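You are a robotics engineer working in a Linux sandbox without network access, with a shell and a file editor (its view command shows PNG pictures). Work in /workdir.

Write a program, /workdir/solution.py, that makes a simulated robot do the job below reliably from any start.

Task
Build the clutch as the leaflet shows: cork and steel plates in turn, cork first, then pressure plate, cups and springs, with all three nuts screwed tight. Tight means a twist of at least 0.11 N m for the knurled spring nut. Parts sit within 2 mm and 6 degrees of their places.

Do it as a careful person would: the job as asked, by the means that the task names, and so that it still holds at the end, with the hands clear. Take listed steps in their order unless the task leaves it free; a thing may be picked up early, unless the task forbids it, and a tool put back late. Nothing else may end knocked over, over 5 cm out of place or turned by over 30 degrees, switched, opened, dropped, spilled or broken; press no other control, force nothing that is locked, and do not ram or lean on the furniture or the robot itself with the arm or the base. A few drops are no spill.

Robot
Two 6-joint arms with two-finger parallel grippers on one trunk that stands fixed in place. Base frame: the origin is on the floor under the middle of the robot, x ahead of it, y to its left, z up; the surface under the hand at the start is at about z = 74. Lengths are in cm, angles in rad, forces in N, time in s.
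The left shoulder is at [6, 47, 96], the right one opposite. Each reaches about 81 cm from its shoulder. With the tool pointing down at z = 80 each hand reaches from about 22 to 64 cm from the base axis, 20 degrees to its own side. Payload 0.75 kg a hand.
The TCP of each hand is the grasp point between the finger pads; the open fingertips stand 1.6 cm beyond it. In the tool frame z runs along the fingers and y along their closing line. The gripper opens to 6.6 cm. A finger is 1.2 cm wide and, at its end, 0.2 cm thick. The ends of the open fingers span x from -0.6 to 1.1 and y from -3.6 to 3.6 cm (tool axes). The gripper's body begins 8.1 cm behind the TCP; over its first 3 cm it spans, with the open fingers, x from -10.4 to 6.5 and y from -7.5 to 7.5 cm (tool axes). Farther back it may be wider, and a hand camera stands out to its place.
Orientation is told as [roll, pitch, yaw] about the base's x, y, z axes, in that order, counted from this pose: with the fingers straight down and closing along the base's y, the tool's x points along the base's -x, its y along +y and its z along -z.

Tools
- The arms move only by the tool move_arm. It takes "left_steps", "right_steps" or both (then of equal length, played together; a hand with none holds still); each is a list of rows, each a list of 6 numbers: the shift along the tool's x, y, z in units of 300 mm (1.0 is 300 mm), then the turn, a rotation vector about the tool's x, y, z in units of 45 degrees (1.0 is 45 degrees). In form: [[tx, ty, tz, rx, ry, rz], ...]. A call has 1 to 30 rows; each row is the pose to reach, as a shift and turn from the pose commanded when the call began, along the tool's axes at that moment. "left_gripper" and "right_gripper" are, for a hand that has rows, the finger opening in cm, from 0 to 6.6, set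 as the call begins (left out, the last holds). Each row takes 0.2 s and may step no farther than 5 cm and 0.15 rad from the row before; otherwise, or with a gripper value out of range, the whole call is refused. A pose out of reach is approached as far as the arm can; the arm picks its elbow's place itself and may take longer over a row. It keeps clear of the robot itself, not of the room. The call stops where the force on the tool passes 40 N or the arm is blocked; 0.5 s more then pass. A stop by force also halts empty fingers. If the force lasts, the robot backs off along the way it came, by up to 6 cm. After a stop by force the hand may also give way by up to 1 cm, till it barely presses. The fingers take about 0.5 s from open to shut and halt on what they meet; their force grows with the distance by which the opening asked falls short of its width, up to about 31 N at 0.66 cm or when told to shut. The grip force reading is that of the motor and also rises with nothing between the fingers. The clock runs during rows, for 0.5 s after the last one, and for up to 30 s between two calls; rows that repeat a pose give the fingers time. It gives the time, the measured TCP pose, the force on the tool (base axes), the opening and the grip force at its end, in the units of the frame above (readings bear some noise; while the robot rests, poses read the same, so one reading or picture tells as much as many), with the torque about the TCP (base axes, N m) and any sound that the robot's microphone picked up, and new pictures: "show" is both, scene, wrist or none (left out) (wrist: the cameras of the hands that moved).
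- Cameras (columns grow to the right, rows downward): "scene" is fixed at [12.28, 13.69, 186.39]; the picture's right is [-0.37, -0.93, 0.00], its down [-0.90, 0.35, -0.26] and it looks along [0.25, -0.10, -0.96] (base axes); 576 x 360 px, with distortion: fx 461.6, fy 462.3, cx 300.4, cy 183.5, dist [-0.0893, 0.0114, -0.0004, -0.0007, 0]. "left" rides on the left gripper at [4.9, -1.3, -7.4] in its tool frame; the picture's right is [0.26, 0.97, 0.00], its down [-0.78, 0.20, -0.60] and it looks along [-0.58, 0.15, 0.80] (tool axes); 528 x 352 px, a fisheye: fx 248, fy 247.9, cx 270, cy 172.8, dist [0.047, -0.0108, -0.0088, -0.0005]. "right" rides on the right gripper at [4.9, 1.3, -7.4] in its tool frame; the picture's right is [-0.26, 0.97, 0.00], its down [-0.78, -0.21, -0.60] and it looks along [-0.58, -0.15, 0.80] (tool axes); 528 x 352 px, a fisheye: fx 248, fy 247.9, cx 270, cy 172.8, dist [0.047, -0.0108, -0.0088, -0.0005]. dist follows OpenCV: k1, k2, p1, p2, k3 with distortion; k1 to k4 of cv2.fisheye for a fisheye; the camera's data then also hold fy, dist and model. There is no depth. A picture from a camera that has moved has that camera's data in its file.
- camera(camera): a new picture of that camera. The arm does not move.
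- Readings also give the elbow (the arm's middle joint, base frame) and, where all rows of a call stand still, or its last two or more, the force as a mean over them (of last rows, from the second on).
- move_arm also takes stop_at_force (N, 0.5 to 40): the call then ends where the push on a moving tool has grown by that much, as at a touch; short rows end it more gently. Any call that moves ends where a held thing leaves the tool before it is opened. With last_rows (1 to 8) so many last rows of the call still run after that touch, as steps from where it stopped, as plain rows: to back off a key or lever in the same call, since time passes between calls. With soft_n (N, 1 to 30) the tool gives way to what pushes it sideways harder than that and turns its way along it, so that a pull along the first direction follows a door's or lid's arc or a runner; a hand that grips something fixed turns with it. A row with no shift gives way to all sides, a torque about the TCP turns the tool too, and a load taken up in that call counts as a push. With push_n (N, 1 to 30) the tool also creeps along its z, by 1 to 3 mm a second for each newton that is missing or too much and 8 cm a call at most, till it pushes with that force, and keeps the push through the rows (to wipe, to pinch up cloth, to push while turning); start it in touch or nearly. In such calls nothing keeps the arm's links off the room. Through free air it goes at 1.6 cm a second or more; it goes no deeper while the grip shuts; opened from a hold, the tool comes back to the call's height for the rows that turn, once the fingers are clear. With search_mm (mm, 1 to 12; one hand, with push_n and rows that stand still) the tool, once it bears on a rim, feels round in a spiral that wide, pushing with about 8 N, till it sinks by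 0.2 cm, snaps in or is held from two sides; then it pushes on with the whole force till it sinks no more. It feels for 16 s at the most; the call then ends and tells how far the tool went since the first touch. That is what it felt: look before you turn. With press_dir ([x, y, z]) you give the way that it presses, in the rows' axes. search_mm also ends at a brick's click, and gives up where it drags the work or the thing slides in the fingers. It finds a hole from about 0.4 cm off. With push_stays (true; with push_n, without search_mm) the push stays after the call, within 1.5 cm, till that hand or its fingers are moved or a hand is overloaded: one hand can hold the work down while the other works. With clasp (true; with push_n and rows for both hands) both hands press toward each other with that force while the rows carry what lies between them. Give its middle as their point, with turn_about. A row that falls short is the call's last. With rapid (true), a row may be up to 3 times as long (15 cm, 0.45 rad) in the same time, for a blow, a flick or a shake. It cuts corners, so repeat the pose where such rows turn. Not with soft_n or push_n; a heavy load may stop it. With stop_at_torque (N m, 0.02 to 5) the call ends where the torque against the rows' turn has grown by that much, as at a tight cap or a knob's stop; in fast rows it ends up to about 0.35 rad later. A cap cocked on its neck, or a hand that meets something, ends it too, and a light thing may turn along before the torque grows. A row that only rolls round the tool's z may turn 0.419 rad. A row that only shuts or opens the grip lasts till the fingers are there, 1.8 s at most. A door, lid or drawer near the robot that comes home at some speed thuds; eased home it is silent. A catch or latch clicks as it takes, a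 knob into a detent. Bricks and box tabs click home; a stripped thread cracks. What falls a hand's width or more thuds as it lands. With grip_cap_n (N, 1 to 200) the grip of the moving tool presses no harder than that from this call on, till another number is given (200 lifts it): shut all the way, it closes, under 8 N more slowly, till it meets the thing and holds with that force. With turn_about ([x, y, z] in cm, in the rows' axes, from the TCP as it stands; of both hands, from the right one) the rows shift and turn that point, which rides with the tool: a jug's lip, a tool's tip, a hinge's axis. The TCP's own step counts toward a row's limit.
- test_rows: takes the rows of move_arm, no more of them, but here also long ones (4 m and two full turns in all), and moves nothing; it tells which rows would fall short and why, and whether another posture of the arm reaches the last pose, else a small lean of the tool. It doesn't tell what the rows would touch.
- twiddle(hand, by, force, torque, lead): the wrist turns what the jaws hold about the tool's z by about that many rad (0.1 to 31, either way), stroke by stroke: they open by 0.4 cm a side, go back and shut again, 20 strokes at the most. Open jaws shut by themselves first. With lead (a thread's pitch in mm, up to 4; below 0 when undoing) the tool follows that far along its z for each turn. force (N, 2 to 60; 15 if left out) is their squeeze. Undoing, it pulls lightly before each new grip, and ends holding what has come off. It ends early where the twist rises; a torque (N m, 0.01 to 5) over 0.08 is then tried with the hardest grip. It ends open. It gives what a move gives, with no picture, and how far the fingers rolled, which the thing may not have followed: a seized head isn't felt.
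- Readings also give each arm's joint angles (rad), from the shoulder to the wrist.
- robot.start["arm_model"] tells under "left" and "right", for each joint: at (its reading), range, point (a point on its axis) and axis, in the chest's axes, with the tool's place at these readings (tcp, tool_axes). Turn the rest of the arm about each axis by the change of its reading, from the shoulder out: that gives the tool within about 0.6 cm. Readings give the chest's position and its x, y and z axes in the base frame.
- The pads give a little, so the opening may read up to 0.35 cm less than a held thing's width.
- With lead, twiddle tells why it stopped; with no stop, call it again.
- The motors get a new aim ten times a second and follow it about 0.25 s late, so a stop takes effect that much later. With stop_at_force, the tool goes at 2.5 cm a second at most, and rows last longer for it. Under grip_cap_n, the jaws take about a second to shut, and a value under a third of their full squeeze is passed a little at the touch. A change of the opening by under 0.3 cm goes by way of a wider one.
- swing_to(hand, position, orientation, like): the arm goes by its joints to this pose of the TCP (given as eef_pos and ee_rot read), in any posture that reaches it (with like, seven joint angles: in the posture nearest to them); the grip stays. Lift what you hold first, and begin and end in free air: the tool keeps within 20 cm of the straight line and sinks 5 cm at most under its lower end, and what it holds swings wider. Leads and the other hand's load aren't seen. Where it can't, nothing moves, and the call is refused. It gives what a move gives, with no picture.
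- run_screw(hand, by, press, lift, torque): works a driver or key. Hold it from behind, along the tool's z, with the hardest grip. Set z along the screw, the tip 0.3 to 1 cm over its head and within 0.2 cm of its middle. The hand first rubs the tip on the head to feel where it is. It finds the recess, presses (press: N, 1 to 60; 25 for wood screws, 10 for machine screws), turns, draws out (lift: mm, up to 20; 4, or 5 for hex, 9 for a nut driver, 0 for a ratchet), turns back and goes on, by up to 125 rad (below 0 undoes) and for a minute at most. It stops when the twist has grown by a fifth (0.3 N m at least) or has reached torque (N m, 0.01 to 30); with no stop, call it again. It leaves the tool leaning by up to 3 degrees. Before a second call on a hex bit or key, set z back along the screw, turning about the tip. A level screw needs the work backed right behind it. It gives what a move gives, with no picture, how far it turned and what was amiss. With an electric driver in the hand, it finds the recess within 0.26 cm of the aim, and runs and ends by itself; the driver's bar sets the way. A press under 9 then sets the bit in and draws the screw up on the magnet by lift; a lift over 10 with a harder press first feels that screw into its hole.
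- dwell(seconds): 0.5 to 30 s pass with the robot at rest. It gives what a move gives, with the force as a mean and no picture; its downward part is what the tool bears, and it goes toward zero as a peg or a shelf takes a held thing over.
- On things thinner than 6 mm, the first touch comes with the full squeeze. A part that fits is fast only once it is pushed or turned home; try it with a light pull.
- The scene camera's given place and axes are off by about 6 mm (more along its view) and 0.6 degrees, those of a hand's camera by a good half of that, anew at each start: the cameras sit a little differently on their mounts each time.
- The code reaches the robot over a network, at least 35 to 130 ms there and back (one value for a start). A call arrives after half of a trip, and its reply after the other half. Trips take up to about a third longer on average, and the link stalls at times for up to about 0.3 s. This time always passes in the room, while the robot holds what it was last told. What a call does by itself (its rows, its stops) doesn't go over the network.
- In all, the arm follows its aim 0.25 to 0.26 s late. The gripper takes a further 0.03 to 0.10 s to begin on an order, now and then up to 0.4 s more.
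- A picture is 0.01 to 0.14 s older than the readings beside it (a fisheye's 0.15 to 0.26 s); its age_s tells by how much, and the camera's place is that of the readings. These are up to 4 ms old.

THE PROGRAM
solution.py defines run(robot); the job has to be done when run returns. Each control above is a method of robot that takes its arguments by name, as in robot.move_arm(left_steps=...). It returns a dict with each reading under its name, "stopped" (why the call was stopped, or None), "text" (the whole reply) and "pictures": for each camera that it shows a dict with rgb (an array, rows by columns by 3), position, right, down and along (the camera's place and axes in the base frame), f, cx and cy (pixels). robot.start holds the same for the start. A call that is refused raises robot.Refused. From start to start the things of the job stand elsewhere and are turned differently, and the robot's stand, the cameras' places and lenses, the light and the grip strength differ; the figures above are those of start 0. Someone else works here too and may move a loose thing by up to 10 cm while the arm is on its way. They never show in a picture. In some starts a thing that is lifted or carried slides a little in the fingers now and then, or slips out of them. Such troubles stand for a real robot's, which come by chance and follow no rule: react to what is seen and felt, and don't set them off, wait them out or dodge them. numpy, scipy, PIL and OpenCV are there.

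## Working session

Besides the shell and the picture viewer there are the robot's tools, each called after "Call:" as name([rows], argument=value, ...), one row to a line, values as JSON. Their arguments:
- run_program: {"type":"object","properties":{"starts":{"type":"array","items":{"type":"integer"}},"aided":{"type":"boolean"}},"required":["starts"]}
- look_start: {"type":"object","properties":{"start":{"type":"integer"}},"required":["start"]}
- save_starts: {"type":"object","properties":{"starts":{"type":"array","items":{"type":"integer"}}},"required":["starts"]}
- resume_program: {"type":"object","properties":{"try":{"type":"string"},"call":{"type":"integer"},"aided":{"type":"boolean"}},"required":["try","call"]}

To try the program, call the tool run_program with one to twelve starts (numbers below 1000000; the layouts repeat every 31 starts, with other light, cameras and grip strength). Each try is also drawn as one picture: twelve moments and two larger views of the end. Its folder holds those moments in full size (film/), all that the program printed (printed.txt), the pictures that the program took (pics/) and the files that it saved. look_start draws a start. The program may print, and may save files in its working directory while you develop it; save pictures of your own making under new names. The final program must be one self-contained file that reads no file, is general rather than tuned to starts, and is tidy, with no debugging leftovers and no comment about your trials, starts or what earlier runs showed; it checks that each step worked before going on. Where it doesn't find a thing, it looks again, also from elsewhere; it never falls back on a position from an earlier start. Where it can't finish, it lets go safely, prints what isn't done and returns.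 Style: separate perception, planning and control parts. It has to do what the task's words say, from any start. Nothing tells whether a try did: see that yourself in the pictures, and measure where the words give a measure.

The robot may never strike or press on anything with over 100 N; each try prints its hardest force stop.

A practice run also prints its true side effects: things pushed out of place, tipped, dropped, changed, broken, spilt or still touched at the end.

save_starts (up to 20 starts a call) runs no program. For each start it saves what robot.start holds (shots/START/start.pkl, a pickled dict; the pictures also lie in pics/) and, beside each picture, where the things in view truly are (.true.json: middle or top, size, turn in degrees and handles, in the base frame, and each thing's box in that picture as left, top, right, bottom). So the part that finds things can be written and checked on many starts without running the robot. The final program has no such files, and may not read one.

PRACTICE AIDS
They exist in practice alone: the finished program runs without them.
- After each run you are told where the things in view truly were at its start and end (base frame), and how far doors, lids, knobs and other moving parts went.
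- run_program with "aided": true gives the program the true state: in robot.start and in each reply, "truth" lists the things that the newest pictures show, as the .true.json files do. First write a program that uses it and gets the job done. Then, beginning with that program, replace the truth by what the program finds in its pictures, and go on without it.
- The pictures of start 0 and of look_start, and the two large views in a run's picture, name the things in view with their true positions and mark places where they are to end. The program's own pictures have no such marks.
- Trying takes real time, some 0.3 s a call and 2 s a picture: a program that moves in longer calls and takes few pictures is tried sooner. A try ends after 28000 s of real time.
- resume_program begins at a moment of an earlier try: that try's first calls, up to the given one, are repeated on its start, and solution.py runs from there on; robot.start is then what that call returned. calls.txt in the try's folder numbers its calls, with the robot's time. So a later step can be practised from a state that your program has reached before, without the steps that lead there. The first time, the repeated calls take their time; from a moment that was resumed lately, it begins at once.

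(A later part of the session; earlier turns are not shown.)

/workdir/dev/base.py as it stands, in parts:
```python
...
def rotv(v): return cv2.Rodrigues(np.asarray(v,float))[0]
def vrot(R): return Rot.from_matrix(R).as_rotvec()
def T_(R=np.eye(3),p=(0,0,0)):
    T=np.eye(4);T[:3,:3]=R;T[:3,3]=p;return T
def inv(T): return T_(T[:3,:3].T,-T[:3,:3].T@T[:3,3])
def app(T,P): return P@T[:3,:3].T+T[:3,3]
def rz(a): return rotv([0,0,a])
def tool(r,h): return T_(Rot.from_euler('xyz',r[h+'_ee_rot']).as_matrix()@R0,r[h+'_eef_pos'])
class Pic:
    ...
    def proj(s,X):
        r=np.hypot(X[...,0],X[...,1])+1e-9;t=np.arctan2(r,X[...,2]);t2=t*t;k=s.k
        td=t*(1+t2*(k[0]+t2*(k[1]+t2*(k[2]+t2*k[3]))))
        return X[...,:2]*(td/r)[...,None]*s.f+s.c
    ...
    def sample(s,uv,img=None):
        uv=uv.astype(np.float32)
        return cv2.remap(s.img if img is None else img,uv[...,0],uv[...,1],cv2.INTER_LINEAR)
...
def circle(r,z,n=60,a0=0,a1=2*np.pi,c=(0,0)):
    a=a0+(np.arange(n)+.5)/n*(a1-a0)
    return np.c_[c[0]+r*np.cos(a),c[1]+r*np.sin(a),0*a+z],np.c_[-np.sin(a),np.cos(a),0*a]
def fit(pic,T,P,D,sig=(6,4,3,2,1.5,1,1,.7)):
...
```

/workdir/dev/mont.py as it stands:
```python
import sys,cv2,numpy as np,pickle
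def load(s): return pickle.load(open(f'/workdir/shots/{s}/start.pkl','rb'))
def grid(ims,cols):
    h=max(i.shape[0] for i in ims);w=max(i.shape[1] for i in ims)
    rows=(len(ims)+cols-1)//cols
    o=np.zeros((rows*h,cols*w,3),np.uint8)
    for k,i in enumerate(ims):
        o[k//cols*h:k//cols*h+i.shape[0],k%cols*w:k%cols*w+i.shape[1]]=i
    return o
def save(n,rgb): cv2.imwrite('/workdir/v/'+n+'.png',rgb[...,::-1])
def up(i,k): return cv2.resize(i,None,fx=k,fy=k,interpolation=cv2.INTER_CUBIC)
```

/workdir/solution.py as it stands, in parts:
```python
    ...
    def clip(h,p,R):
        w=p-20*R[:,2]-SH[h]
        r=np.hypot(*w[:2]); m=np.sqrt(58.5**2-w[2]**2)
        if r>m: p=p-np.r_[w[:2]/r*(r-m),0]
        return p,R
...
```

View /workdir/v/a.png

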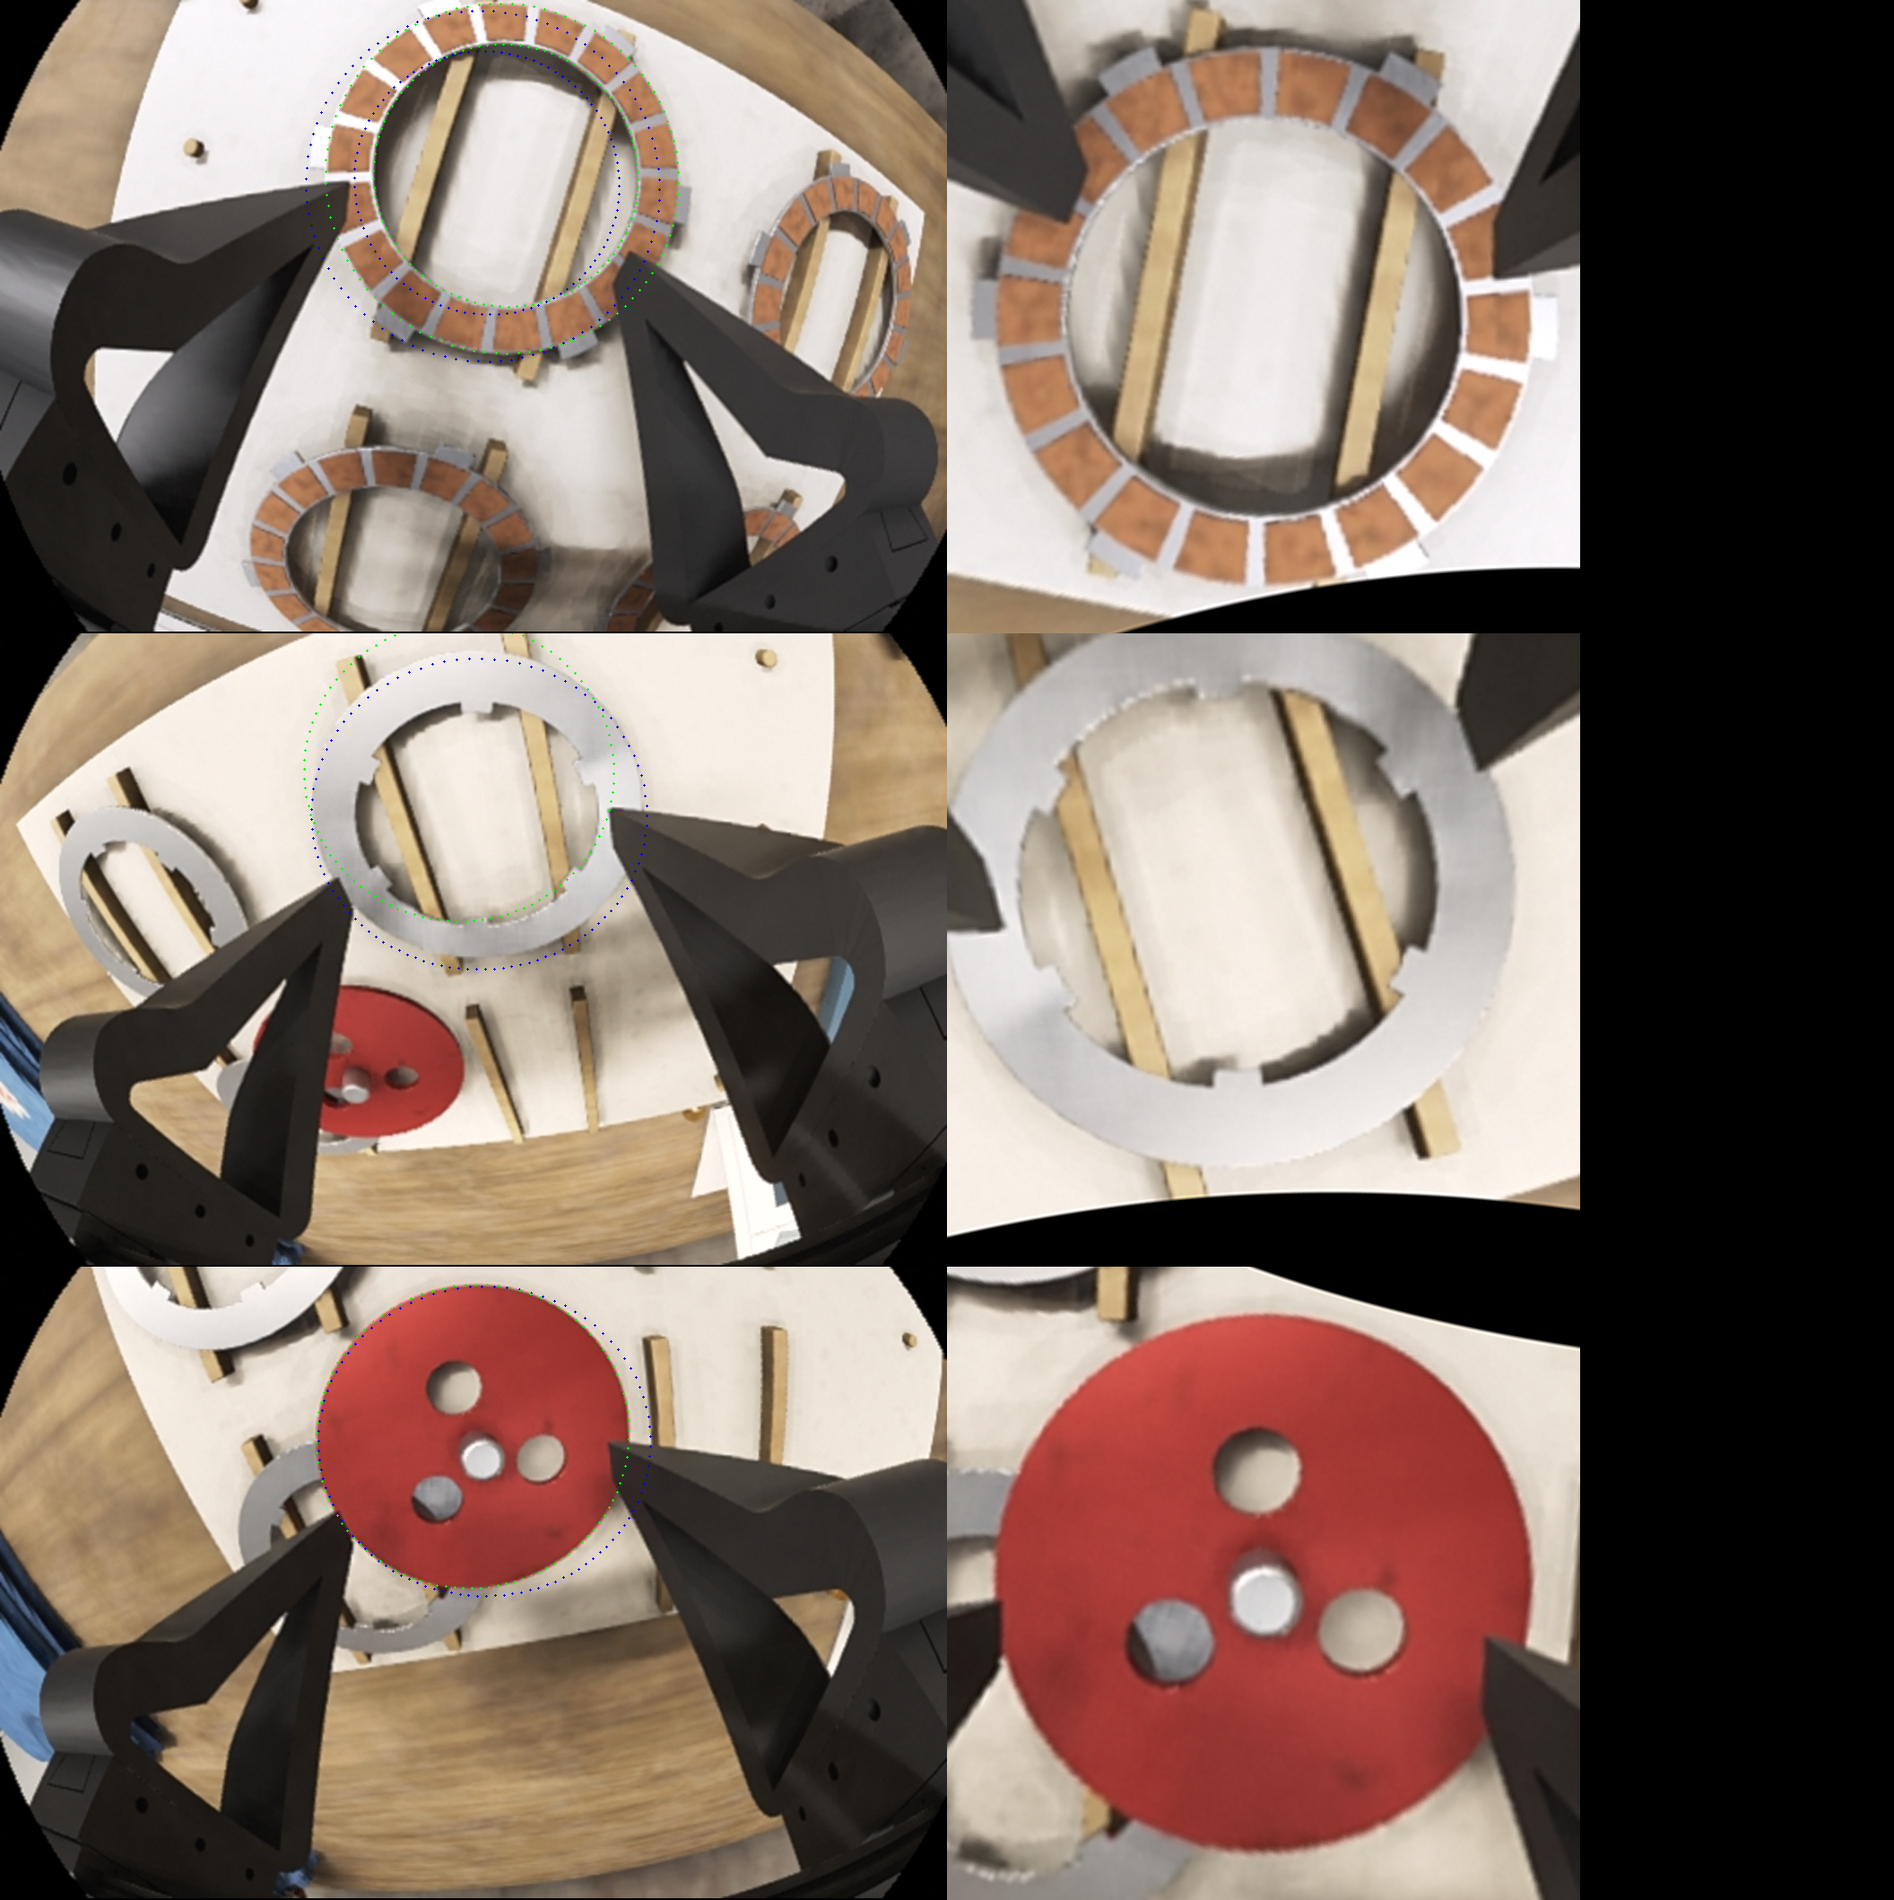

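```bash
cd /workdir/dev; cat >> base.py <<'E'
def seg(a,b,n):
    a=np.array(a,float);b=np.array(b,float);t=(np.arange(n)+.5)/n
    return a+t[:,None]*(b-a),np.tile((b-a)/np.linalg.norm(b-a),(n,1))
def cat(L): return [np.concatenate(a) for a in zip(*L)]
def tf(T,PD): return app(T,PD[0]),PD[1]@T[:3,:3].T
E
cat > g2.py <<'E'
from base import *
import sys
from scipy.optimize import minimize
def pads():
    L=[]
    for k in range(18):
        a=k*np.pi/9;h=np.radians(8)
        L+=[circle(5.06,0,3,a-h,a+h),circle(3.82,0,2,a-h,a+h)]
        for s in(-1,1): L.append(seg([3.9*np.cos(a+s*h),3.9*np.sin(a+s*h),0],[5*np.cos(a+s*h),5*np.sin(a+s*h),0],2))
    return cat(L)
PAD=pads()
out=[]
for s in (2,6,11,22):
    L=pickle.load(open(f'../runs/005_start{s}/log.pkl','rb'))
    C=[t for t in L[0]['truth'] if t['name']=='cork plate']
    c0=np.mean([t['centre'] for t in C],0);c0[2]=76.65
    Ts=[T_(rz(np.radians(t['yaw'])),[t['centre'][0]-c0[0],t['centre'][1]-c0[1],0]) for t in C]
    P,D=cat([tf(T,PAD) for T in Ts]);M=cat([tf(T,circle(4.4,0,36)) for T in Ts])[0]
    for r in L[1:17]:
        pic=Pic(r['pictures']['left']);f=pic.img+10
        o=np.clip(((f[...,0]-f[...,1])/f[...,0]-.2)/.15,0,1).astype(np.float32)
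        T0=inv(pic.T)@T_(p=c0);x=np.zeros(6)
        for b in (8,3):
            ob=cv2.GaussianBlur(o,(0,0),b)
            mk=lambda x:T_(rotv(x[:3]*.02),x[3:]*.3)@T0
            x=minimize(lambda x:-pic.sample(pic.proj(app(mk(x),M))[:,None],ob).sum()+.05*x@x,x,method='Powell',options=dict(xtol=.05,ftol=1e-3)).x
        pic.img=np.dstack([(f[...,0]-f[...,2])/f[...,0]*200]*3).astype(np.float32)+70
        T,e,w=fit(pic,mk(x),P,D,(3,2,2,1.5,1,1,.7,.7))
        Tc=T_(p=c0)@inv(T)
        Tt=tool(r,'left');Ttrue=Tc@inv(pic.T)@Tt
        ew=np.degrees(vrot(Ttrue[:3,:3]@Tt[:3,:3].T));et=np.degrees(vrot(Tt[:3,:3].T@Ttrue[:3,:3]))
        print(s,'%.2f %.2f'%(e,w),'q',np.round(np.array(r['left_joint angles'])[[0,1,3,4,5,6]],2),'dp',np.round(Ttrue[:3,3]-Tt[:3,3],2),'w',np.round(ew,1),'t',np.round(et,1))
        out.append((s,r['left_joint angles'],Tt,Ttrue,e,w,r['left_contact_force'],r['cmd']['left'],L[0]['arm_model']))
pickle.dump(out,open('kin.pkl','wb'))
E
python3 g2.py
```

```text
2 0.33 0.99 q [-0.04  0.3   1.86  0.02  1.   -0.65] dp [ 0.37 -0.12  0.46] w [-3.9 -0.6  0.7] t [ 2.8 -2.7 -0.6]
2 0.33 1.03 q [ 0.01  0.23  1.94  0.02  0.99 -0.61] dp [ 0.36 -0.13  0.47] w [-3.9 -0.5  0.6] t [ 2.9 -2.7 -0.6]
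2 0.29 0.77 q [0.02 0.44 1.52 0.02 1.18 0.63] dp [0.24 0.12 0.45] w [-3.7 -0.5  0. ] t [3.3 1.8 0. ]
2 0.28 1.03 q [0.12 0.11 2.07 0.02 0.98 0.43] dp [ 0.2  -0.03  0.42] w [-3.4 -0.2  0.8] t [ 3.3  0.9 -0.7]
2 0.28 0.92 q [ 0.12  0.04  2.11 -0.26  0.9   0.48] dp [-0.15  0.05  0.21] w [-3.4  0.3  0.6] t [ 3.1  1.1 -1. ]
2 0.30 0.96 q [ 0.42  0.22  1.85 -0.24  1.14 -0.65] dp [-0.29 -0.22  0.22] w [-4.   1.7  0.2] t [ 3.2 -3.   0. ]
2 0.32 0.99 q [-0.01  0.39  1.62  0.36  1.11  0.33] dp [0.51 0.36 0.81] w [-3.7 -1.6  0.4] t [ 4.   0.2 -0. ]
2 0.36 0.54 q [ 0.15  0.48  1.41  0.2   1.38 -0.97] dp [ 0.32 -0.23  0.8 ] w [-4.9 -0.7 -0.1] t [ 1.7 -4.5  0.9]
2 0.32 1.09 q [ 0.17  0.13  2.06 -0.17  0.97 -0.52] dp [ 0.05 -0.25  0.28] w [-3.8  0.6  0.7] t [ 3.2 -2.3 -0.6]
2 0.31 0.66 q [ 0.08  0.41  1.68  0.32  0.9  -0.04] dp [0.39 0.41 0.76] w [-3.4 -1.2  0.7] t [ 3.3 -1.2 -0.8]
2 0.36 0.98 q [-0.04  0.32  1.7   0.1   1.2  -1.02] dp [ 0.38 -0.19  0.57] w [-4.5 -1.   0.2] t [ 1.8 -4.3  0.2]
2 0.30 0.73 q [ 0.05  0.52  1.34 -0.08  1.42  0.55] dp [0.19 0.01 0.33] w [-4.5 -0.1 -0.5] t [3.9 1.9 1.1]
2 0.34 0.94 q [ 0.03  0.22  1.97 -0.02  0.81 -1.47] dp [ 0.08 -0.12  0.42] w [-3.6 -0.3  0.8] t [-0.1 -3.4 -1.3]
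2 0.28 1.01 q [ 0.26  0.24  1.93 -0.18  1.1   0.99] dp [-0.17  0.02  0.25] w [-3.7  0.9  0.6] t [ 2.4  3.  -0.2]
2 0.35 1.09 q [-0.05  0.18  1.88 -0.    1.21 -0.96] dp [ 0.33 -0.45  0.41] w [-4.5 -0.8  0.3] t [ 2.1 -4.   0.3]
2 0.32 0.65 q [ 0.06  0.23  1.99  0.25  0.57 -1.2 ] dp [0.23 0.41 0.71] w [-2.7 -0.9  1.2] t [ 0.1 -2.4 -1.9]
6 0.28 0.99 q [-0.31  0.34  1.81  0.02  1.01 -0.92] dp [-0.09 -0.12 -0.3 ] w [-2.3 -0.4  4.2] t [ 1.6 -1.7 -4.2]
6 0.28 1.12 q [-0.28  0.25  1.92  0.02  1.   -0.89] dp [-0.09 -0.11 -0.29] w [-2.2 -0.3  4.2] t [ 1.7 -1.6 -4.2]
6 0.22 0.88 q [-0.21  0.45  1.52  0.02  1.18  0.4 ] dp [ 0.   -0.09 -0.28] w [-2.8 -0.9  3.8] t [ 2.8  0.8 -3.8]
6 0.26 1.09 q [-0.21  0.09  2.09  0.02  0.98  0.1 ] dp [ 0.15 -0.18 -0.32] w [-2.5 -0.4  4.3] t [ 2.5  0.3 -4.3]
6 0.25 1.03 q [-0.21  0.03  2.12 -0.2   0.83  0.11] dp [-0.04 -0.06 -0.42] w [-2.8 -0.8  4.1] t [ 2.2  0.4 -4.5]
6 0.26 1.06 q [ 0.14  0.11  2.01 -0.27  1.03 -0.88] dp [-0.42 -0.07 -0.41] w [-2.2  0.1  4.2] t [ 1.7 -1.5 -4.1]
6 0.26 1.12 q [-0.25  0.42  1.59  0.34  1.2   0.11] dp [ 0.18 -0.05  0.05] w [-2.9 -0.3  3.7] t [ 3.2  0.1 -3.5]
6 0.28 0.66 q [-0.08  0.44  1.48  0.17  1.4  -1.2 ] dp [-0.28 -0.22 -0.04] w [-2.1 -0.2  3.7] t [ 0.5 -2.7 -3.3]
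6 0.27 1.22 q [-0.15  0.1   2.1  -0.18  0.91 -0.84] dp [-0.24 -0.13 -0.4 ] w [-2.3 -0.4  4.3] t [ 1.7 -1.4 -4.3]
6 0.24 0.67 q [-0.17  0.39  1.7   0.34  0.96 -0.3 ] dp [ 0.01 -0.03  0.03] w [-2.9 -0.5  3.8] t [ 2.3 -1.4 -3.9]
6 0.30 1.14 q [-0.29  0.35  1.66  0.08  1.22 -1.27] dp [-0.11 -0.08 -0.26] w [-2.3 -0.3  3.9] t [ 0.9 -2.4 -3.7]
6 0.23 0.79 q [-0.17  0.5   1.37 -0.12  1.38  0.33] dp [-0.15 -0.1  -0.37] w [-2.8 -1.1  3.6] t [ 3.2  0.8 -3.3]
6 0.29 1.02 q [-0.26  0.23  1.95  0.04  0.82 -1.8 ] dp [-0.18  0.15 -0.28] w [-2.4 -0.5  4.4] t [-0.4 -1.7 -4.7]
6 0.24 1.09 q [-0.03  0.18  2.02 -0.23  1.02  0.74] dp [-0.16 -0.18 -0.46] w [-2.4 -0.6  4.2] t [ 2.1  1.7 -4. ]
6 0.31 1.20 q [-0.33  0.22  1.83 -0.04  1.22 -1.23] dp [-0.17 -0.19 -0.34] w [-2.  -0.5  4. ] t [ 1.2 -2.3 -3.7]
6 0.24 0.72 q [-0.23  0.22  2.    0.38  0.64 -1.58] dp [-0.08  0.24 -0.12] w [-2.7 -0.3  4.4] t [-0.4 -1.4 -5. ]
11 0.30 1.07 q [-0.2   0.31  1.84  0.02  1.   -0.81] dp [-0.25  0.47  0.88] w [ 1.6 -1.6 -3. ] t [-2.2 -0.4  3. ]
11 0.29 1.12 q [-0.16  0.23  1.93  0.02  0.99 -0.77] dp [-0.24  0.45  0.85] w [ 1.5 -1.7 -3. ] t [-2.2 -0.5  3. ]
11 0.24 0.80 q [-0.12  0.44  1.53  0.02  1.18  0.5 ] dp [-0.38  0.01  0.89] w [ 1.5 -1.7 -2.9] t [-0.2 -2.3  2.9]
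11 0.26 1.12 q [-0.08  0.08  2.1   0.02  0.98  0.24] dp [-0.36  0.13  0.87] w [ 1.5 -1.6 -3. ] t [-1.  -1.9  3. ]
11 0.24 1.04 q [-0.08  0.02  2.13 -0.24  0.85  0.27] dp [-0.43 -0.21  0.95] w [ 1.6 -1.2 -3.2] t [-0.8 -2.   3.1]
11 0.28 1.00 q [ 0.26  0.15  1.96 -0.26  1.07 -0.78] dp [0.08 0.09 1.05] w [ 0.4 -1.3 -3.5] t [-1.9 -0.5  3.1]
11 0.27 1.06 q [-0.15  0.39  1.62  0.34  1.16  0.2 ] dp [-0.55  0.35  0.69] w [ 2.  -2.1 -2.3] t [-1.  -2.   2.9]
11 0.33 0.66 q [ 0.02  0.44  1.46  0.18  1.39 -1.11] dp [-0.01  0.78  0.67] w [ 0.4 -2.3 -2.5] t [-2.  -0.2  2.7]
11 0.28 1.19 q [-0.01  0.1   2.1  -0.18  0.93 -0.7 ] dp [-0.14  0.24  0.96] w [ 1.  -1.6 -3.4] t [-2.1 -0.8  3.1]
11 0.25 0.80 q [-0.07  0.39  1.71  0.33  0.93 -0.2 ] dp [-0.65  0.46  0.67] w [ 2.  -2.4 -2.6] t [-1.5 -1.8  3.4]
11 0.32 1.09 q [-0.19  0.33  1.68  0.08  1.21 -1.17] dp [-0.15  0.59  0.8 ] w [ 1.6 -1.9 -2.7] t [-2.4  0.5  2.7]
11 0.26 0.75 q [-0.08  0.5   1.37 -0.1   1.4   0.42] dp [-0.31 -0.03  0.93] w [ 1.2 -1.7 -2.9] t [-0.5 -2.5  2.6]
11 0.30 1.12 q [-0.14  0.21  1.97  0.01  0.81 -1.67] dp [-0.03  0.42  1.01] w [ 1.7 -1.5 -3. ] t [-1.6  1.2  3.2]
11 0.24 1.13 q [ 0.1   0.2   1.99 -0.21  1.05  0.85] dp [-0.21 -0.38  0.82] w [ 1.  -1.2 -3.3] t [ 0.1 -2.2  2.9]
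11 0.33 1.17 q [-0.22  0.19  1.86 -0.03  1.22 -1.11] dp [-0.03  0.61  0.9 ] w [ 1.3 -1.4 -2.9] t [-2.1  0.5  2.7]
11 0.27 0.78 q [-0.11  0.22  2.    0.33  0.61 -1.41] dp [-0.42  0.66  0.77] w [ 2.  -1.9 -2.7] t [-1.7  0.1  3.4]
22 0.31 1.03 q [-0.11  0.42  1.67  0.02  1.06 -0.71] dp [-0.14  0.1   0.04] w [6.8 4.1 0.3] t [-3.4  7.2 -0.4]
22 0.30 1.05 q [-0.07  0.34  1.76  0.02  1.05 -0.68] dp [-0.13  0.21 -0.02] w [6.9 3.8 0.2] t [-3.6  7.1 -0.3]
22 0.25 0.75 q [-0.04  0.57  1.31  0.02  1.27  0.57] dp [-0.1  -0.08  0.04] w [7.1 3.7 1.7] t [-7.9 -1.1 -1.7]
22 0.26 1.06 q [0.02 0.2  1.92 0.02 1.03 0.34] dp [-0.07  0.19 -0.04] w [7.1 3.6 0. ] t [-7.9  1.1 -0.2]
22 0.26 0.89 q [ 0.02  0.15  1.97 -0.24  0.9   0.37] dp [0.38 0.11 0.27] w [6.9 2.2 0.8] t [-7.2  0.8  0.6]
22 0.28 1.11 q [ 0.32  0.3   1.74 -0.25  1.15 -0.74] dp [0.76 0.74 0.59] w [ 7.9 -0.4  1.2] t [-3.2  7.2 -0.9]
22 0.28 1.06 q [-0.07  0.53  1.4   0.34  1.23  0.3 ] dp [-0.59 -0.42 -0.68] w [ 6.6  5.5 -0. ] t [-8.4  1.5 -1.5]
22 0.32 0.76 q [ 0.08  0.6   1.19  0.18  1.48 -1.02] dp [-0.12  0.45 -0.25] w [8.3 3.7 1.5] t [-0.9  8.5 -3.3]
22 0.28 1.15 q [ 0.08  0.24  1.92 -0.18  0.99 -0.62] dp [0.35 0.51 0.3 ] w [7.3 1.8 0.3] t [-3.8  6.5  0.1]
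22 0.26 0.76 q [ 0.01  0.52  1.5   0.31  0.99 -0.09] dp [-0.62 -0.45 -0.78] w [ 6.1  4.1 -0.4] t [-6.2  3.9  0.3]
22 0.34 1.02 q [-0.1   0.44  1.5   0.09  1.27 -1.08] dp [-0.21  0.14 -0.04] w [7.5 4.4 0.9] t [-0.9  8.6 -1.8]
22 0.26 0.69 q [-0.01  0.66  1.1  -0.09  1.52  0.48] dp [-0.07 -0.    0.5 ] w [8.  2.9 2.8] t [-8.2 -0.7 -3.5]
22 0.32 1.03 q [-0.04  0.32  1.8  -0.    0.87 -1.56] dp [ 0.19 -0.01 -0.15] w [6.2 3.6 0.1] t [3.3 6.3 0.8]
22 0.25 1.04 q [ 0.17  0.33  1.79 -0.19  1.13  0.89] dp [0.49 0.34 0.47] w [8.2 1.3 0.6] t [-7.4 -3.6 -0.9]
22 0.33 1.04 q [-0.12  0.3   1.7  -0.01  1.26 -1.02] dp [-0.05  0.35  0.35] w [7.7 4.3 0.8] t [-1.3  8.6 -1.7]
22 0.29 0.74 q [-0.02  0.33  1.83  0.27  0.65 -1.28] dp [-0.13 -0.7  -0.9 ] w [ 4.2  4.4 -1.2] t [2.3 5.4 1.9]
```

```bash
cd /workdir/dev; cat >> base.py <<'E'
IDX=[0,1,3,4,5,6]
def fk(m,q,chest=(0,0,96.)):
    T=T_(p=chest);ax=[];pt=[]
    for i,j in enumerate(IDX):
        a=np.array(m['axis'][j]);a=a/np.linalg.norm(a);p=np.array(m['point'][j])
        ax.append(T[:3,:3]@a);pt.append(app(T,p))
        R=rotv(a*(q[i]-m['at'][j]));T=T@T_(R,p-R@p)
    u,_,v=np.linalg.svd(np.array(m['tool_axes']).T)
    return T@T_(u@v,m['tcp']),np.array(ax),np.array(pt)
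E
cat > g3.py <<'E'
from base import *
from scipy.optimize import least_squares
np.set_printoptions(suppress=True,linewidth=200,precision=2)
K=pickle.load(open('kin.pkl','rb'))
for s in (2,6,11,22):
    D=[k for k in K if k[0]==s];m=D[0][8]['left']
    print(s,'fk vs read',np.abs([fk(m,np.array(d[1])[IDX])[0][:3,3]-d[2][:3,3] for d in D]).max(0))
    for mode in (0,1,2):
      def res(x):
        o=[]
        for d in D:
            q=np.array(d[1])[IDX];F,ax,pt=fk(m,q)
            tau=np.array([np.cross(pt[5]-pt[i],[0,0,-1])@ax[i] if i<3 else np.cross(F[:3,3]-8*F[:3,2]-pt[i],[0,0,-1])@ax[i] for i in range(6)])
            dq=np.radians(x[:6])+(mode>=1)*np.radians(x[12:18])*tau/40+(mode>=2)*np.radians(x[18:24])*(q-np.array(m['at'])[IDX])
            P=fk(m,q+dq)[0]@inv(F)@d[2]@T_(rotv(np.radians(x[6:9])),x[9:12])
            o+=[*(P[:3,3]-d[3][:3,3])/.03,*np.degrees(vrot(P[:3,:3]@d[3][:3,:3].T))/.15]
        return np.r_[o,x[:6]/4,x[6:9]/.4,x[9:12]/.3,x[12:]/2]
      r=least_squares(res,np.zeros(24),loss='soft_l1');e=r.fun[:len(D)*6].reshape(-1,6)
      print(' rms',np.sqrt((e**2).mean(0))*[.3,.3,.3,.15,.15,.15],'mm,deg  dq',r.x[:6],'he',r.x[6:12],r.x[12:18] if mode else '',r.x[18:] if mode>1 else '')
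for d in K[:16]:
    print(d[2][:3,3]-d[7][0],np.degrees(vrot(d[2][:3,:3]@d[7][1].T)),d[6])
E
python3 g3.py
```

```text
2 fk vs read [0.04 0.06 0.06]
 rms [0.78 0.42 0.31 0.11 0.12 0.08] mm,deg  dq [-1.68 -0.26  0.08  4.34  0.03 -3.4 ] he [ 0.01 -0.38  0.03 -0.21  0.12 -0.27]  
 rms [0.76 0.39 0.31 0.12 0.12 0.07] mm,deg  dq [-1.7  -0.35 -0.17  4.36  0.   -3.43] he [-0.01 -0.35  0.03 -0.22  0.12 -0.26] [ 0.    0.07  0.43 -1.14  0.85 -0.  ] 
 rms [0.76 0.35 0.3  0.12 0.11 0.07] mm,deg  dq [-1.84  0.76 -0.75  4.35 -0.15 -3.44] he [-0.   -0.35  0.03 -0.21  0.12 -0.28] [ 0.   -0.89  1.31  0.36 -0.28 -0.  ] [-0.17  0.74  0.03  0.4  -0.21 -0.01]
6 fk vs read [0.05 0.05 0.04]
 rms [0.93 0.42 0.35 0.12 0.23 0.09] mm,deg  dq [-1.15 -0.24  0.3   2.63 -0.25  1.63] he [ 0.37  0.15 -0.01  0.01 -0.14  0.33]  
 rms [0.82 0.43 0.39 0.11 0.24 0.09] mm,deg  dq [-1.15 -0.07 -0.53  2.65 -0.33  1.62] he [ 0.36  0.16 -0.    0.01 -0.13  0.31] [ 0.   -0.19  1.41 -0.37 -0.65 -0.  ] 
 rms [0.67 0.27 0.41 0.1  0.22 0.09] mm,deg  dq [-0.89  0.69  0.04  2.64 -0.62  1.54] he [ 0.37  0.17 -0.    0.01 -0.15  0.34] [ 0.   -1.    0.64  0.38 -2.31 -0.  ] [ 0.31  0.13 -0.63  0.17 -0.96 -0.05]
11 fk vs read [0.03 0.05 0.05]
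 rms [0.75 0.52 0.43 0.22 0.18 0.14] mm,deg  dq [ 0.46 -0.69  1.18 -1.47 -2.07 -1.76] he [-0.13 -0.25  0.02  0.44  0.1  -0.94]  
 rms [0.45 0.53 0.41 0.24 0.23 0.09] mm,deg  dq [ 0.44 -1.15  0.43 -1.44 -1.9  -1.81] he [-0.11 -0.2   0.01  0.43  0.09 -0.82] [-0.    0.28  1.12  2.24 -1.29 -0.  ] 
 rms [0.3  0.43 0.41 0.24 0.23 0.06] mm,deg  dq [ 0.76  0.03  0.95 -1.37 -1.97 -1.87] he [-0.16 -0.17  0.01  0.42  0.09 -0.78] [ 0.   -1.19  0.41 -0.19 -0.1  -0.  ] [ 0.44  0.89 -0.44 -0.61 -0.31 -0.01]
22 fk vs read [0.05 0.08 0.06]
 rms [1.83 1.73 1.35 0.35 0.35 0.14] mm,deg  dq [ 2.66  2.15 -3.04 -7.1   4.39  6.15] he [-0.24  0.49 -0.02  0.07 -0.12 -0.1 ]  
 rms [1.15 1.86 0.81 0.27 0.26 0.06] mm,deg  dq [ 2.76  4.29 -0.91 -7.35  4.26  6.41] he [-0.23  0.18 -0.04  0.13 -0.05 -0.42] [ 0.   -1.47 -3.32 -1.2  -1.73  0.  ] 
 rms [0.82 0.75 0.55 0.28 0.25 0.23] mm,deg  dq [ 1.26  2.26 -2.21 -7.3   4.59  6.28] he [-0.25  0.2  -0.03  0.21 -0.04 -0.48] [ 0.    0.61 -1.75 -6.07 -0.7   0.  ] [-2.06 -0.87  0.96 -1.03  1.14 -0.12]
[-0.49 -0.54 -0.2 ] [-1.06  0.58  0.17] [-3.1, -0.5, 0.4]
[-0.07 -0.2  -0.6 ] [-1.02  0.84 -0.23] [3.3, -0.1, -0.7]
[-0.46 -0.07 -0.34] [-0.96  0.65 -0.21] [-4.3, 1.6, -0.6]
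[ 0.14 -0.13 -0.44] [-0.94  0.65  0.36] [3.1, -0.2, -0.3]
[ 0.06 -0.19 -0.36] [-1.    0.63  0.18] [3.4, 0.6, -0.9]
[-0.31  0.08  0.04] [-0.89  0.28  0.59] [-3.1, 1.5, 0.1]
[-0.46 -0.32 -0.19] [-0.93  0.35 -0.71] [-3.4, -0.1, 0.7]
[-0.19 -0.05 -0.09] [-0.8   0.39  0.6 ] [-2.5, 0.0, 0.2]
[-0.05 -0.18 -0.27] [-1.07  0.96 -0.05] [3.7, -1.4, 0.0]
[-0.41 -0.5  -0.15] [-0.79  0.65 -0.74] [-4.1, 0.2, 0.7]
[-0.08 -0.44 -0.66] [-1.4   1.04  0.11] [3.4, 0.0, -0.7]
[-0.25 -0.12 -0.27] [-1.19  0.72 -0.01] [-5.1, -0.4, -0.5]
[-0.06 -0.45 -0.53] [-0.98  0.7  -0.02] [4.3, -0.9, -1.3]
[-0.34 -0.06 -0.06] [-0.83  0.38 -0.32] [-2.8, 0.6, -0.4]
[-0.34 -0.44 -0.32] [-0.95  0.48 -0.01] [-2.8, -0.5, -0.2]
[0.08 0.04 0.2 ] [-1.07 -0.05  0.2 ] [0.1, -0.9, 0.3]
```

```bash
cd /workdir
cat > dev/kin.py <<'E'
import numpy as np
from scipy.spatial.transform import Rotation as Rot
R0=np.diag([-1.,1,-1])
SH={'left':np.array([6,47,96.]),'right':np.array([6,-47,96.])}
L1,L2,L3=np.hypot(30,6),30.,19.97
def Rz(a): c,s=np.cos(a),np.sin(a);return np.array([[c,-s,0],[s,c,0],[0,0,1]])
def Ry(a): c,s=np.cos(a),np.sin(a);return np.array([[c,0,s],[0,1,0],[-s,0,c]])
def FK(h,q):
    A=Rz(q[0]);U=A@Ry(q[1]);F=A@Ry(q[1]+q[2]);R=F@Rz(q[3])@Ry(q[4])@Rz(q[5])
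    T=np.eye(4);T[:3,:3]=R;T[:3,3]=SH[h]+L1*U[:,2]+L2*F[:,2]+L3*R[:,2];return T
def IK(h,T):
    w=T[:3,3]-L3*T[:3,2]-SH[h];d=np.linalg.norm(w)
    e=np.arccos(np.clip((d*d-L1*L1-L2*L2)/(2*L1*L2),-1,1))
    a=np.arctan2(np.hypot(*w[:2]),w[2])-np.arctan2(L2*np.sin(e),L1+L2*np.cos(e));y=np.arctan2(w[1],w[0])
    M=(Rz(y)@Ry(a+e)).T@T[:3,:3]
    return np.array([y,a,e,np.arctan2(M[1,2],M[0,2]),np.arccos(M[2,2]),np.arctan2(M[2,1],-M[2,0])])
def tool(r,h):
    T=np.eye(4);T[:3,:3]=Rot.from_euler('xyz',r[h+'_ee_rot']).as_matrix()@R0;T[:3,3]=r[h+'_eef_pos'];return T
E
cat > solution.py <<'E'
import sys,pickle;sys.path.insert(0,'/workdir/dev')
from kin import *
def run(robot):
    rng=np.random.default_rng(0)
    log=[];st=dict(robot.start);cmd={}
    for h,y in (('left',20),('right',-20)):
        r=robot.swing_to(hand=h,position=[40,y,95],orientation=[0,0,0]);print(r['text'])
        cmd[h]=np.eye(4);cmd[h][:3,:3]=R0;cmd[h][:3,3]=[40,y,95]
    def go(Q,n,hold,tag):
        kw={}
        for h in Q:
            T=FK(h,Q[h]);D=np.linalg.inv(cmd[h])@T;cmd[h]=T
            v=np.r_[D[:3,3]/30,Rot.from_matrix(D[:3,:3]).as_rotvec()/(np.pi/4)]
            kw[h+'_steps']=[list(v*k/n) for k in range(1,n+1)]+[list(v)]*hold
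        r=robot.move_arm(**kw);log.append((tag,n,hold,dict(Q),r))
    for base in ({'left':[48,22,90],'right':[52,-14,90]},{'left':[38,40,88],'right':[45,-30,88]}):
        Q={}
        for h in base:
            T=np.eye(4);T[:3,:3]=R0;T[:3,3]=base[h];Q[h]=IK(h,T)
        Q0=dict(Q)
        go(Q,8,0,'big')
        for k in range(3): go(Q,1,0,'still')
        for k in range(30):
            Q={h:Q[h]+(.003 if k<8 or k>=22 else -.003) for h in Q};go(Q,1,0,'ramp')
        for k in range(30):
            Q={h:Q0[h]+rng.normal(size=6)*.015 for h in Q};go(Q,1+2*(k%2),2*(k%3==0),'rand')
    pickle.dump(log,open('log.pkl','wb'))
E
```

```text
(no output)
```

Call:
run_program(starts=[2,6])

```text
start 2: the program ran to its end; ended at 128 s after 130 calls; force stops 0; side effects: none; picture: runs/006_start2/film.png
truly, at the start (base frame, cm): clutch basket middle [42.3, 9.1, 78.3], turned 81.0 degrees; cork plate middle [38.9, 35.5, 76.5], turned -80.0 degrees; steel plate middle [37.9, -16.8, 76.4], turned -104.0 degrees; cork plate middle [52.5, 35.6, 76.5], turned -68.0 degrees; steel plate middle [37.9, -30.6, 76.4], turned -85.0 degrees; cork plate middle [38.8, 49.3, 76.5], turned -95.0 degrees; steel plate middle [51.5, -30.5, 76.7], turned -110.0 degrees; cork plate middle [52.4, 49.4, 76.5], turned -74.0 degrees; pressure plate middle [52.8, -25.4, 76.9], turned 12.0 degrees; spring cup middle [57.3, 14.4, 75.0], turned 119.0 degrees; clutch spring middle [25.5, 36.2, 75.5], turned 72.0 degrees; spring cup middle [26.6, 5.2, 75.0], turned -141.0 degrees; clutch spring middle [33.6, 23.2, 76.9], turned -112.0 degrees; spring cup middle [27.3, 21.9, 75.0], turned -6.0 degrees; clutch spring middle [35.3, -4.3, 76.9], turned -100.0 degrees;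 knurled spring nut middle [27.8, -11.1, 74.8], turned -113.0 degrees
truly, at the end (base frame, cm): clutch basket middle [42.3, 9.1, 78.3], turned 81.0 degrees; cork plate middle [38.9, 35.5, 76.5], turned -80.0 degrees; steel plate middle [37.9, -16.8, 76.4], turned -104.0 degrees; cork plate middle [52.5, 35.6, 76.5], turned -68.0 degrees; steel plate middle [37.9, -30.6, 76.4], turned -85.0 degrees; cork plate middle [38.8, 49.3, 76.5], turned -95.0 degrees; steel plate middle [51.5, -30.5, 76.7], turned -110.0 degrees; cork plate middle [52.4, 49.4, 76.5], turned -74.0 degrees; pressure plate middle [52.8, -25.4, 76.9], turned 12.0 degrees; spring cup middle [57.3, 14.4, 75.0], turned 119.0 degrees; clutch spring middle [25.5, 36.2, 75.5], turned 72.0 degrees; spring cup middle [26.6, 5.2, 75.0], turned -141.0 degrees; clutch spring middle [33.6, 23.2, 76.9], turned -112.0 degrees; spring cup middle [27.3, 21.9, 75.0], turned -6.0 degrees; clutch spring middle [35.3, -4.3, 76.9], turned -100.0 degrees; knurled spring nut middle [27.8, -11.1, 74.8], turned -113.0 degrees
time: 1.2
left_eef_pos: [39.93, 20.06, 93.68]
left_ee_rot: [0.024, 0.026, 0.007]
left_contact_force: [4.1, -3.3, -0.1]
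left_wrist_torque: [-0.01, 0.01, 0.06]
left_finger_gap: 6.63
left_finger_force: 0.0
left_joint angles: [0.672, 0.33, 0.0, 1.539, -0.002, 1.309, 0.679]
left_elbow: [18.03, 37.57, 122.37]
right_eef_pos: [31.54, -16.12, 108.75]
right_ee_rot: [-0.014, 0.014, 0.005]
right_contact_force: [0.7, 0.5, 1.6]
right_wrist_torque: [-0.01, 0.04, -0.06]
right_finger_gap: 6.58
right_finger_force: 0.1
right_joint angles: [0.88, 0.162, 0.0, 1.272, 0.002, 1.726, 0.874]
right_elbow: [13.03, -38.55, 124.28]
chest position: [-0.01, -0.0, 96.01]
chest axes: [[1.0, 0.0, 0.0], [0.0, 1.0, 0.0], [0.0, 0.0, 1.0]]
time: 2.4
left_eef_pos: [39.9, 20.08, 93.66]
left_ee_rot: [0.024, 0.026, 0.007]
left_contact_force: [3.2, -3.4, 0.2]
left_wrist_torque: [0.03, -0.02, 0.05]
left_finger_gap: 6.63
left_finger_force: 0.0
left_joint angles: [0.672, 0.328, 0.0, 1.541, -0.002, 1.307, 0.679]
left_elbow: [18.23, 37.48, 122.54]
right_eef_pos: [39.8, -19.93, 94.7]
right_ee_rot: [-0.009, 0.007, -0.002]
right_contact_force: [-0.5, 1.8, 1.2]
right_wrist_torque: [-0.05, 0.0, -0.05]
right_finger_gap: 6.58
right_finger_force: 0.0
right_joint angles: [0.675, 0.304, 0.0, 1.543, -0.002, 1.306, 0.677]
right_elbow: [17.54, -37.91, 122.53]
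chest position: [-0.01, -0.0, 96.01]
chest axes: [[1.0, 0.0, 0.0], [0.0, 1.0, 0.0], [0.0, 0.0, 1.0]]

start 6: the program ran to its end; ended at 126 s after 130 calls; force stops 0; side effects: none; picture: runs/006_start6/film.png
truly, at the start (base frame, cm): clutch basket middle [46.5, 19.0, 78.3], turned -90.0 degrees; cork plate middle [37.2, 47.2, 76.5], turned -87.0 degrees; steel plate middle [36.9, -6.1, 76.4], turned -103.0 degrees; cork plate middle [50.7, 45.7, 76.5], turned -75.0 degrees; steel plate middle [37.2, -19.9, 76.4], turned -84.0 degrees; cork plate middle [38.7, 60.9, 76.5], turned -102.0 degrees; steel plate middle [50.8, -19.6, 76.4], turned -109.0 degrees; cork plate middle [52.2, 59.5, 76.5], turned -81.0 degrees; pressure plate middle [39.8, -7.9, 77.3], turned -94.0 degrees; spring cup middle [56.8, 17.3, 75.0], turned -115.0 degrees; clutch spring middle [34.1, 34.9, 76.9], turned 123.0 degrees; spring cup middle [31.8, 13.0, 75.0], turned -118.0 degrees; clutch spring middle [52.1, 31.2, 74.6], turned -6.0 degrees; spring cup middle [35.0, 24.2, 75.0], turned -152.0 degrees; clutch spring middle [27.5, 1.8, 75.5], turned 117.0 degrees; knurled spring nut middle [57.2, 26.8, 74.8], turned -168.0 degrees
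truly, at the end (base frame, cm): clutch basket middle [46.5, 19.0, 78.3], turned -90.0 degrees; cork plate middle [37.2, 47.2, 76.5], turned -87.0 degrees; steel plate middle [36.9, -6.1, 76.4], turned -103.0 degrees; cork plate middle [50.7, 45.7, 76.5], turned -75.0 degrees; steel plate middle [37.2, -19.9, 76.4], turned -84.0 degrees; cork plate middle [38.7, 60.9, 76.5], turned -102.0 degrees; steel plate middle [50.8, -19.6, 76.4], turned -109.0 degrees; cork plate middle [52.2, 59.5, 76.5], turned -81.0 degrees; pressure plate middle [39.8, -7.9, 77.3], turned -94.0 degrees; spring cup middle [56.8, 17.3, 75.0], turned -115.0 degrees; clutch spring middle [34.1, 34.9, 76.9], turned 123.0 degrees; spring cup middle [31.8, 13.0, 75.0], turned -118.0 degrees; clutch spring middle [52.1, 31.2, 74.6], turned -6.0 degrees; spring cup middle [35.0, 24.2, 75.0], turned -152.0 degrees; clutch spring middle [27.5, 1.8, 75.5], turned 117.0 degrees; knurled spring nut middle [57.2, 26.8, 74.8], turned -168.0 degrees
time: 1.0
left_eef_pos: [39.39, 20.2, 94.27]
left_ee_rot: [0.014, 0.023, -0.002]
left_contact_force: [-2.9, 1.8, -0.7]
left_wrist_torque: [0.03, 0.06, 0.02]
left_finger_gap: 6.6
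left_finger_force: 0.0
left_joint angles: [0.675, 0.302, 0.0, 1.56, 0.003, 1.306, 0.672]
left_elbow: [17.26, 37.66, 122.83]
right_eef_pos: [33.24, -11.86, 100.6]
right_ee_rot: [-0.012, 0.011, 0.005]
right_contact_force: [0.3, 0.6, 0.3]
right_wrist_torque: [0.04, -0.05, -0.03]
right_finger_gap: 6.58
right_finger_force: 0.0
right_joint angles: [0.911, 0.312, 0.0, 1.332, 0.002, 1.515, 0.904]
right_elbow: [15.22, -35.3, 122.85]
chest position: [-0.02, -0.01, 96.0]
chest axes: [[1.0, 0.0, 0.0], [0.0, 1.0, 0.0], [0.0, 0.0, 1.0]]
time: 2.0
left_eef_pos: [39.45, 20.16, 94.26]
left_ee_rot: [0.013, 0.021, -0.002]
left_contact_force: [-1.6, 1.5, -0.5]
left_wrist_torque: [0.0, 0.04, 0.01]
left_finger_gap: 6.6
left_finger_force: 0.1
left_joint angles: [0.674, 0.304, 0.0, 1.559, 0.003, 1.304, 0.672]
left_elbow: [17.26, 37.66, 122.83]
right_eef_pos: [39.88, -20.09, 94.2]
right_ee_rot: [-0.014, 0.014, -0.007]
right_contact_force: [1.9, 1.5, -0.2]
right_wrist_torque: [-0.01, 0.03, -0.03]
right_finger_gap: 6.58
right_finger_force: 0.1
right_joint angles: [0.672, 0.314, 0.0, 1.546, -0.002, 1.302, 0.679]
right_elbow: [17.55, -37.65, 122.57]
chest position: [-0.02, -0.01, 96.0]
chest axes: [[1.0, 0.0, 0.0], [0.0, 1.0, 0.0], [0.0, 0.0, 1.0]]
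```

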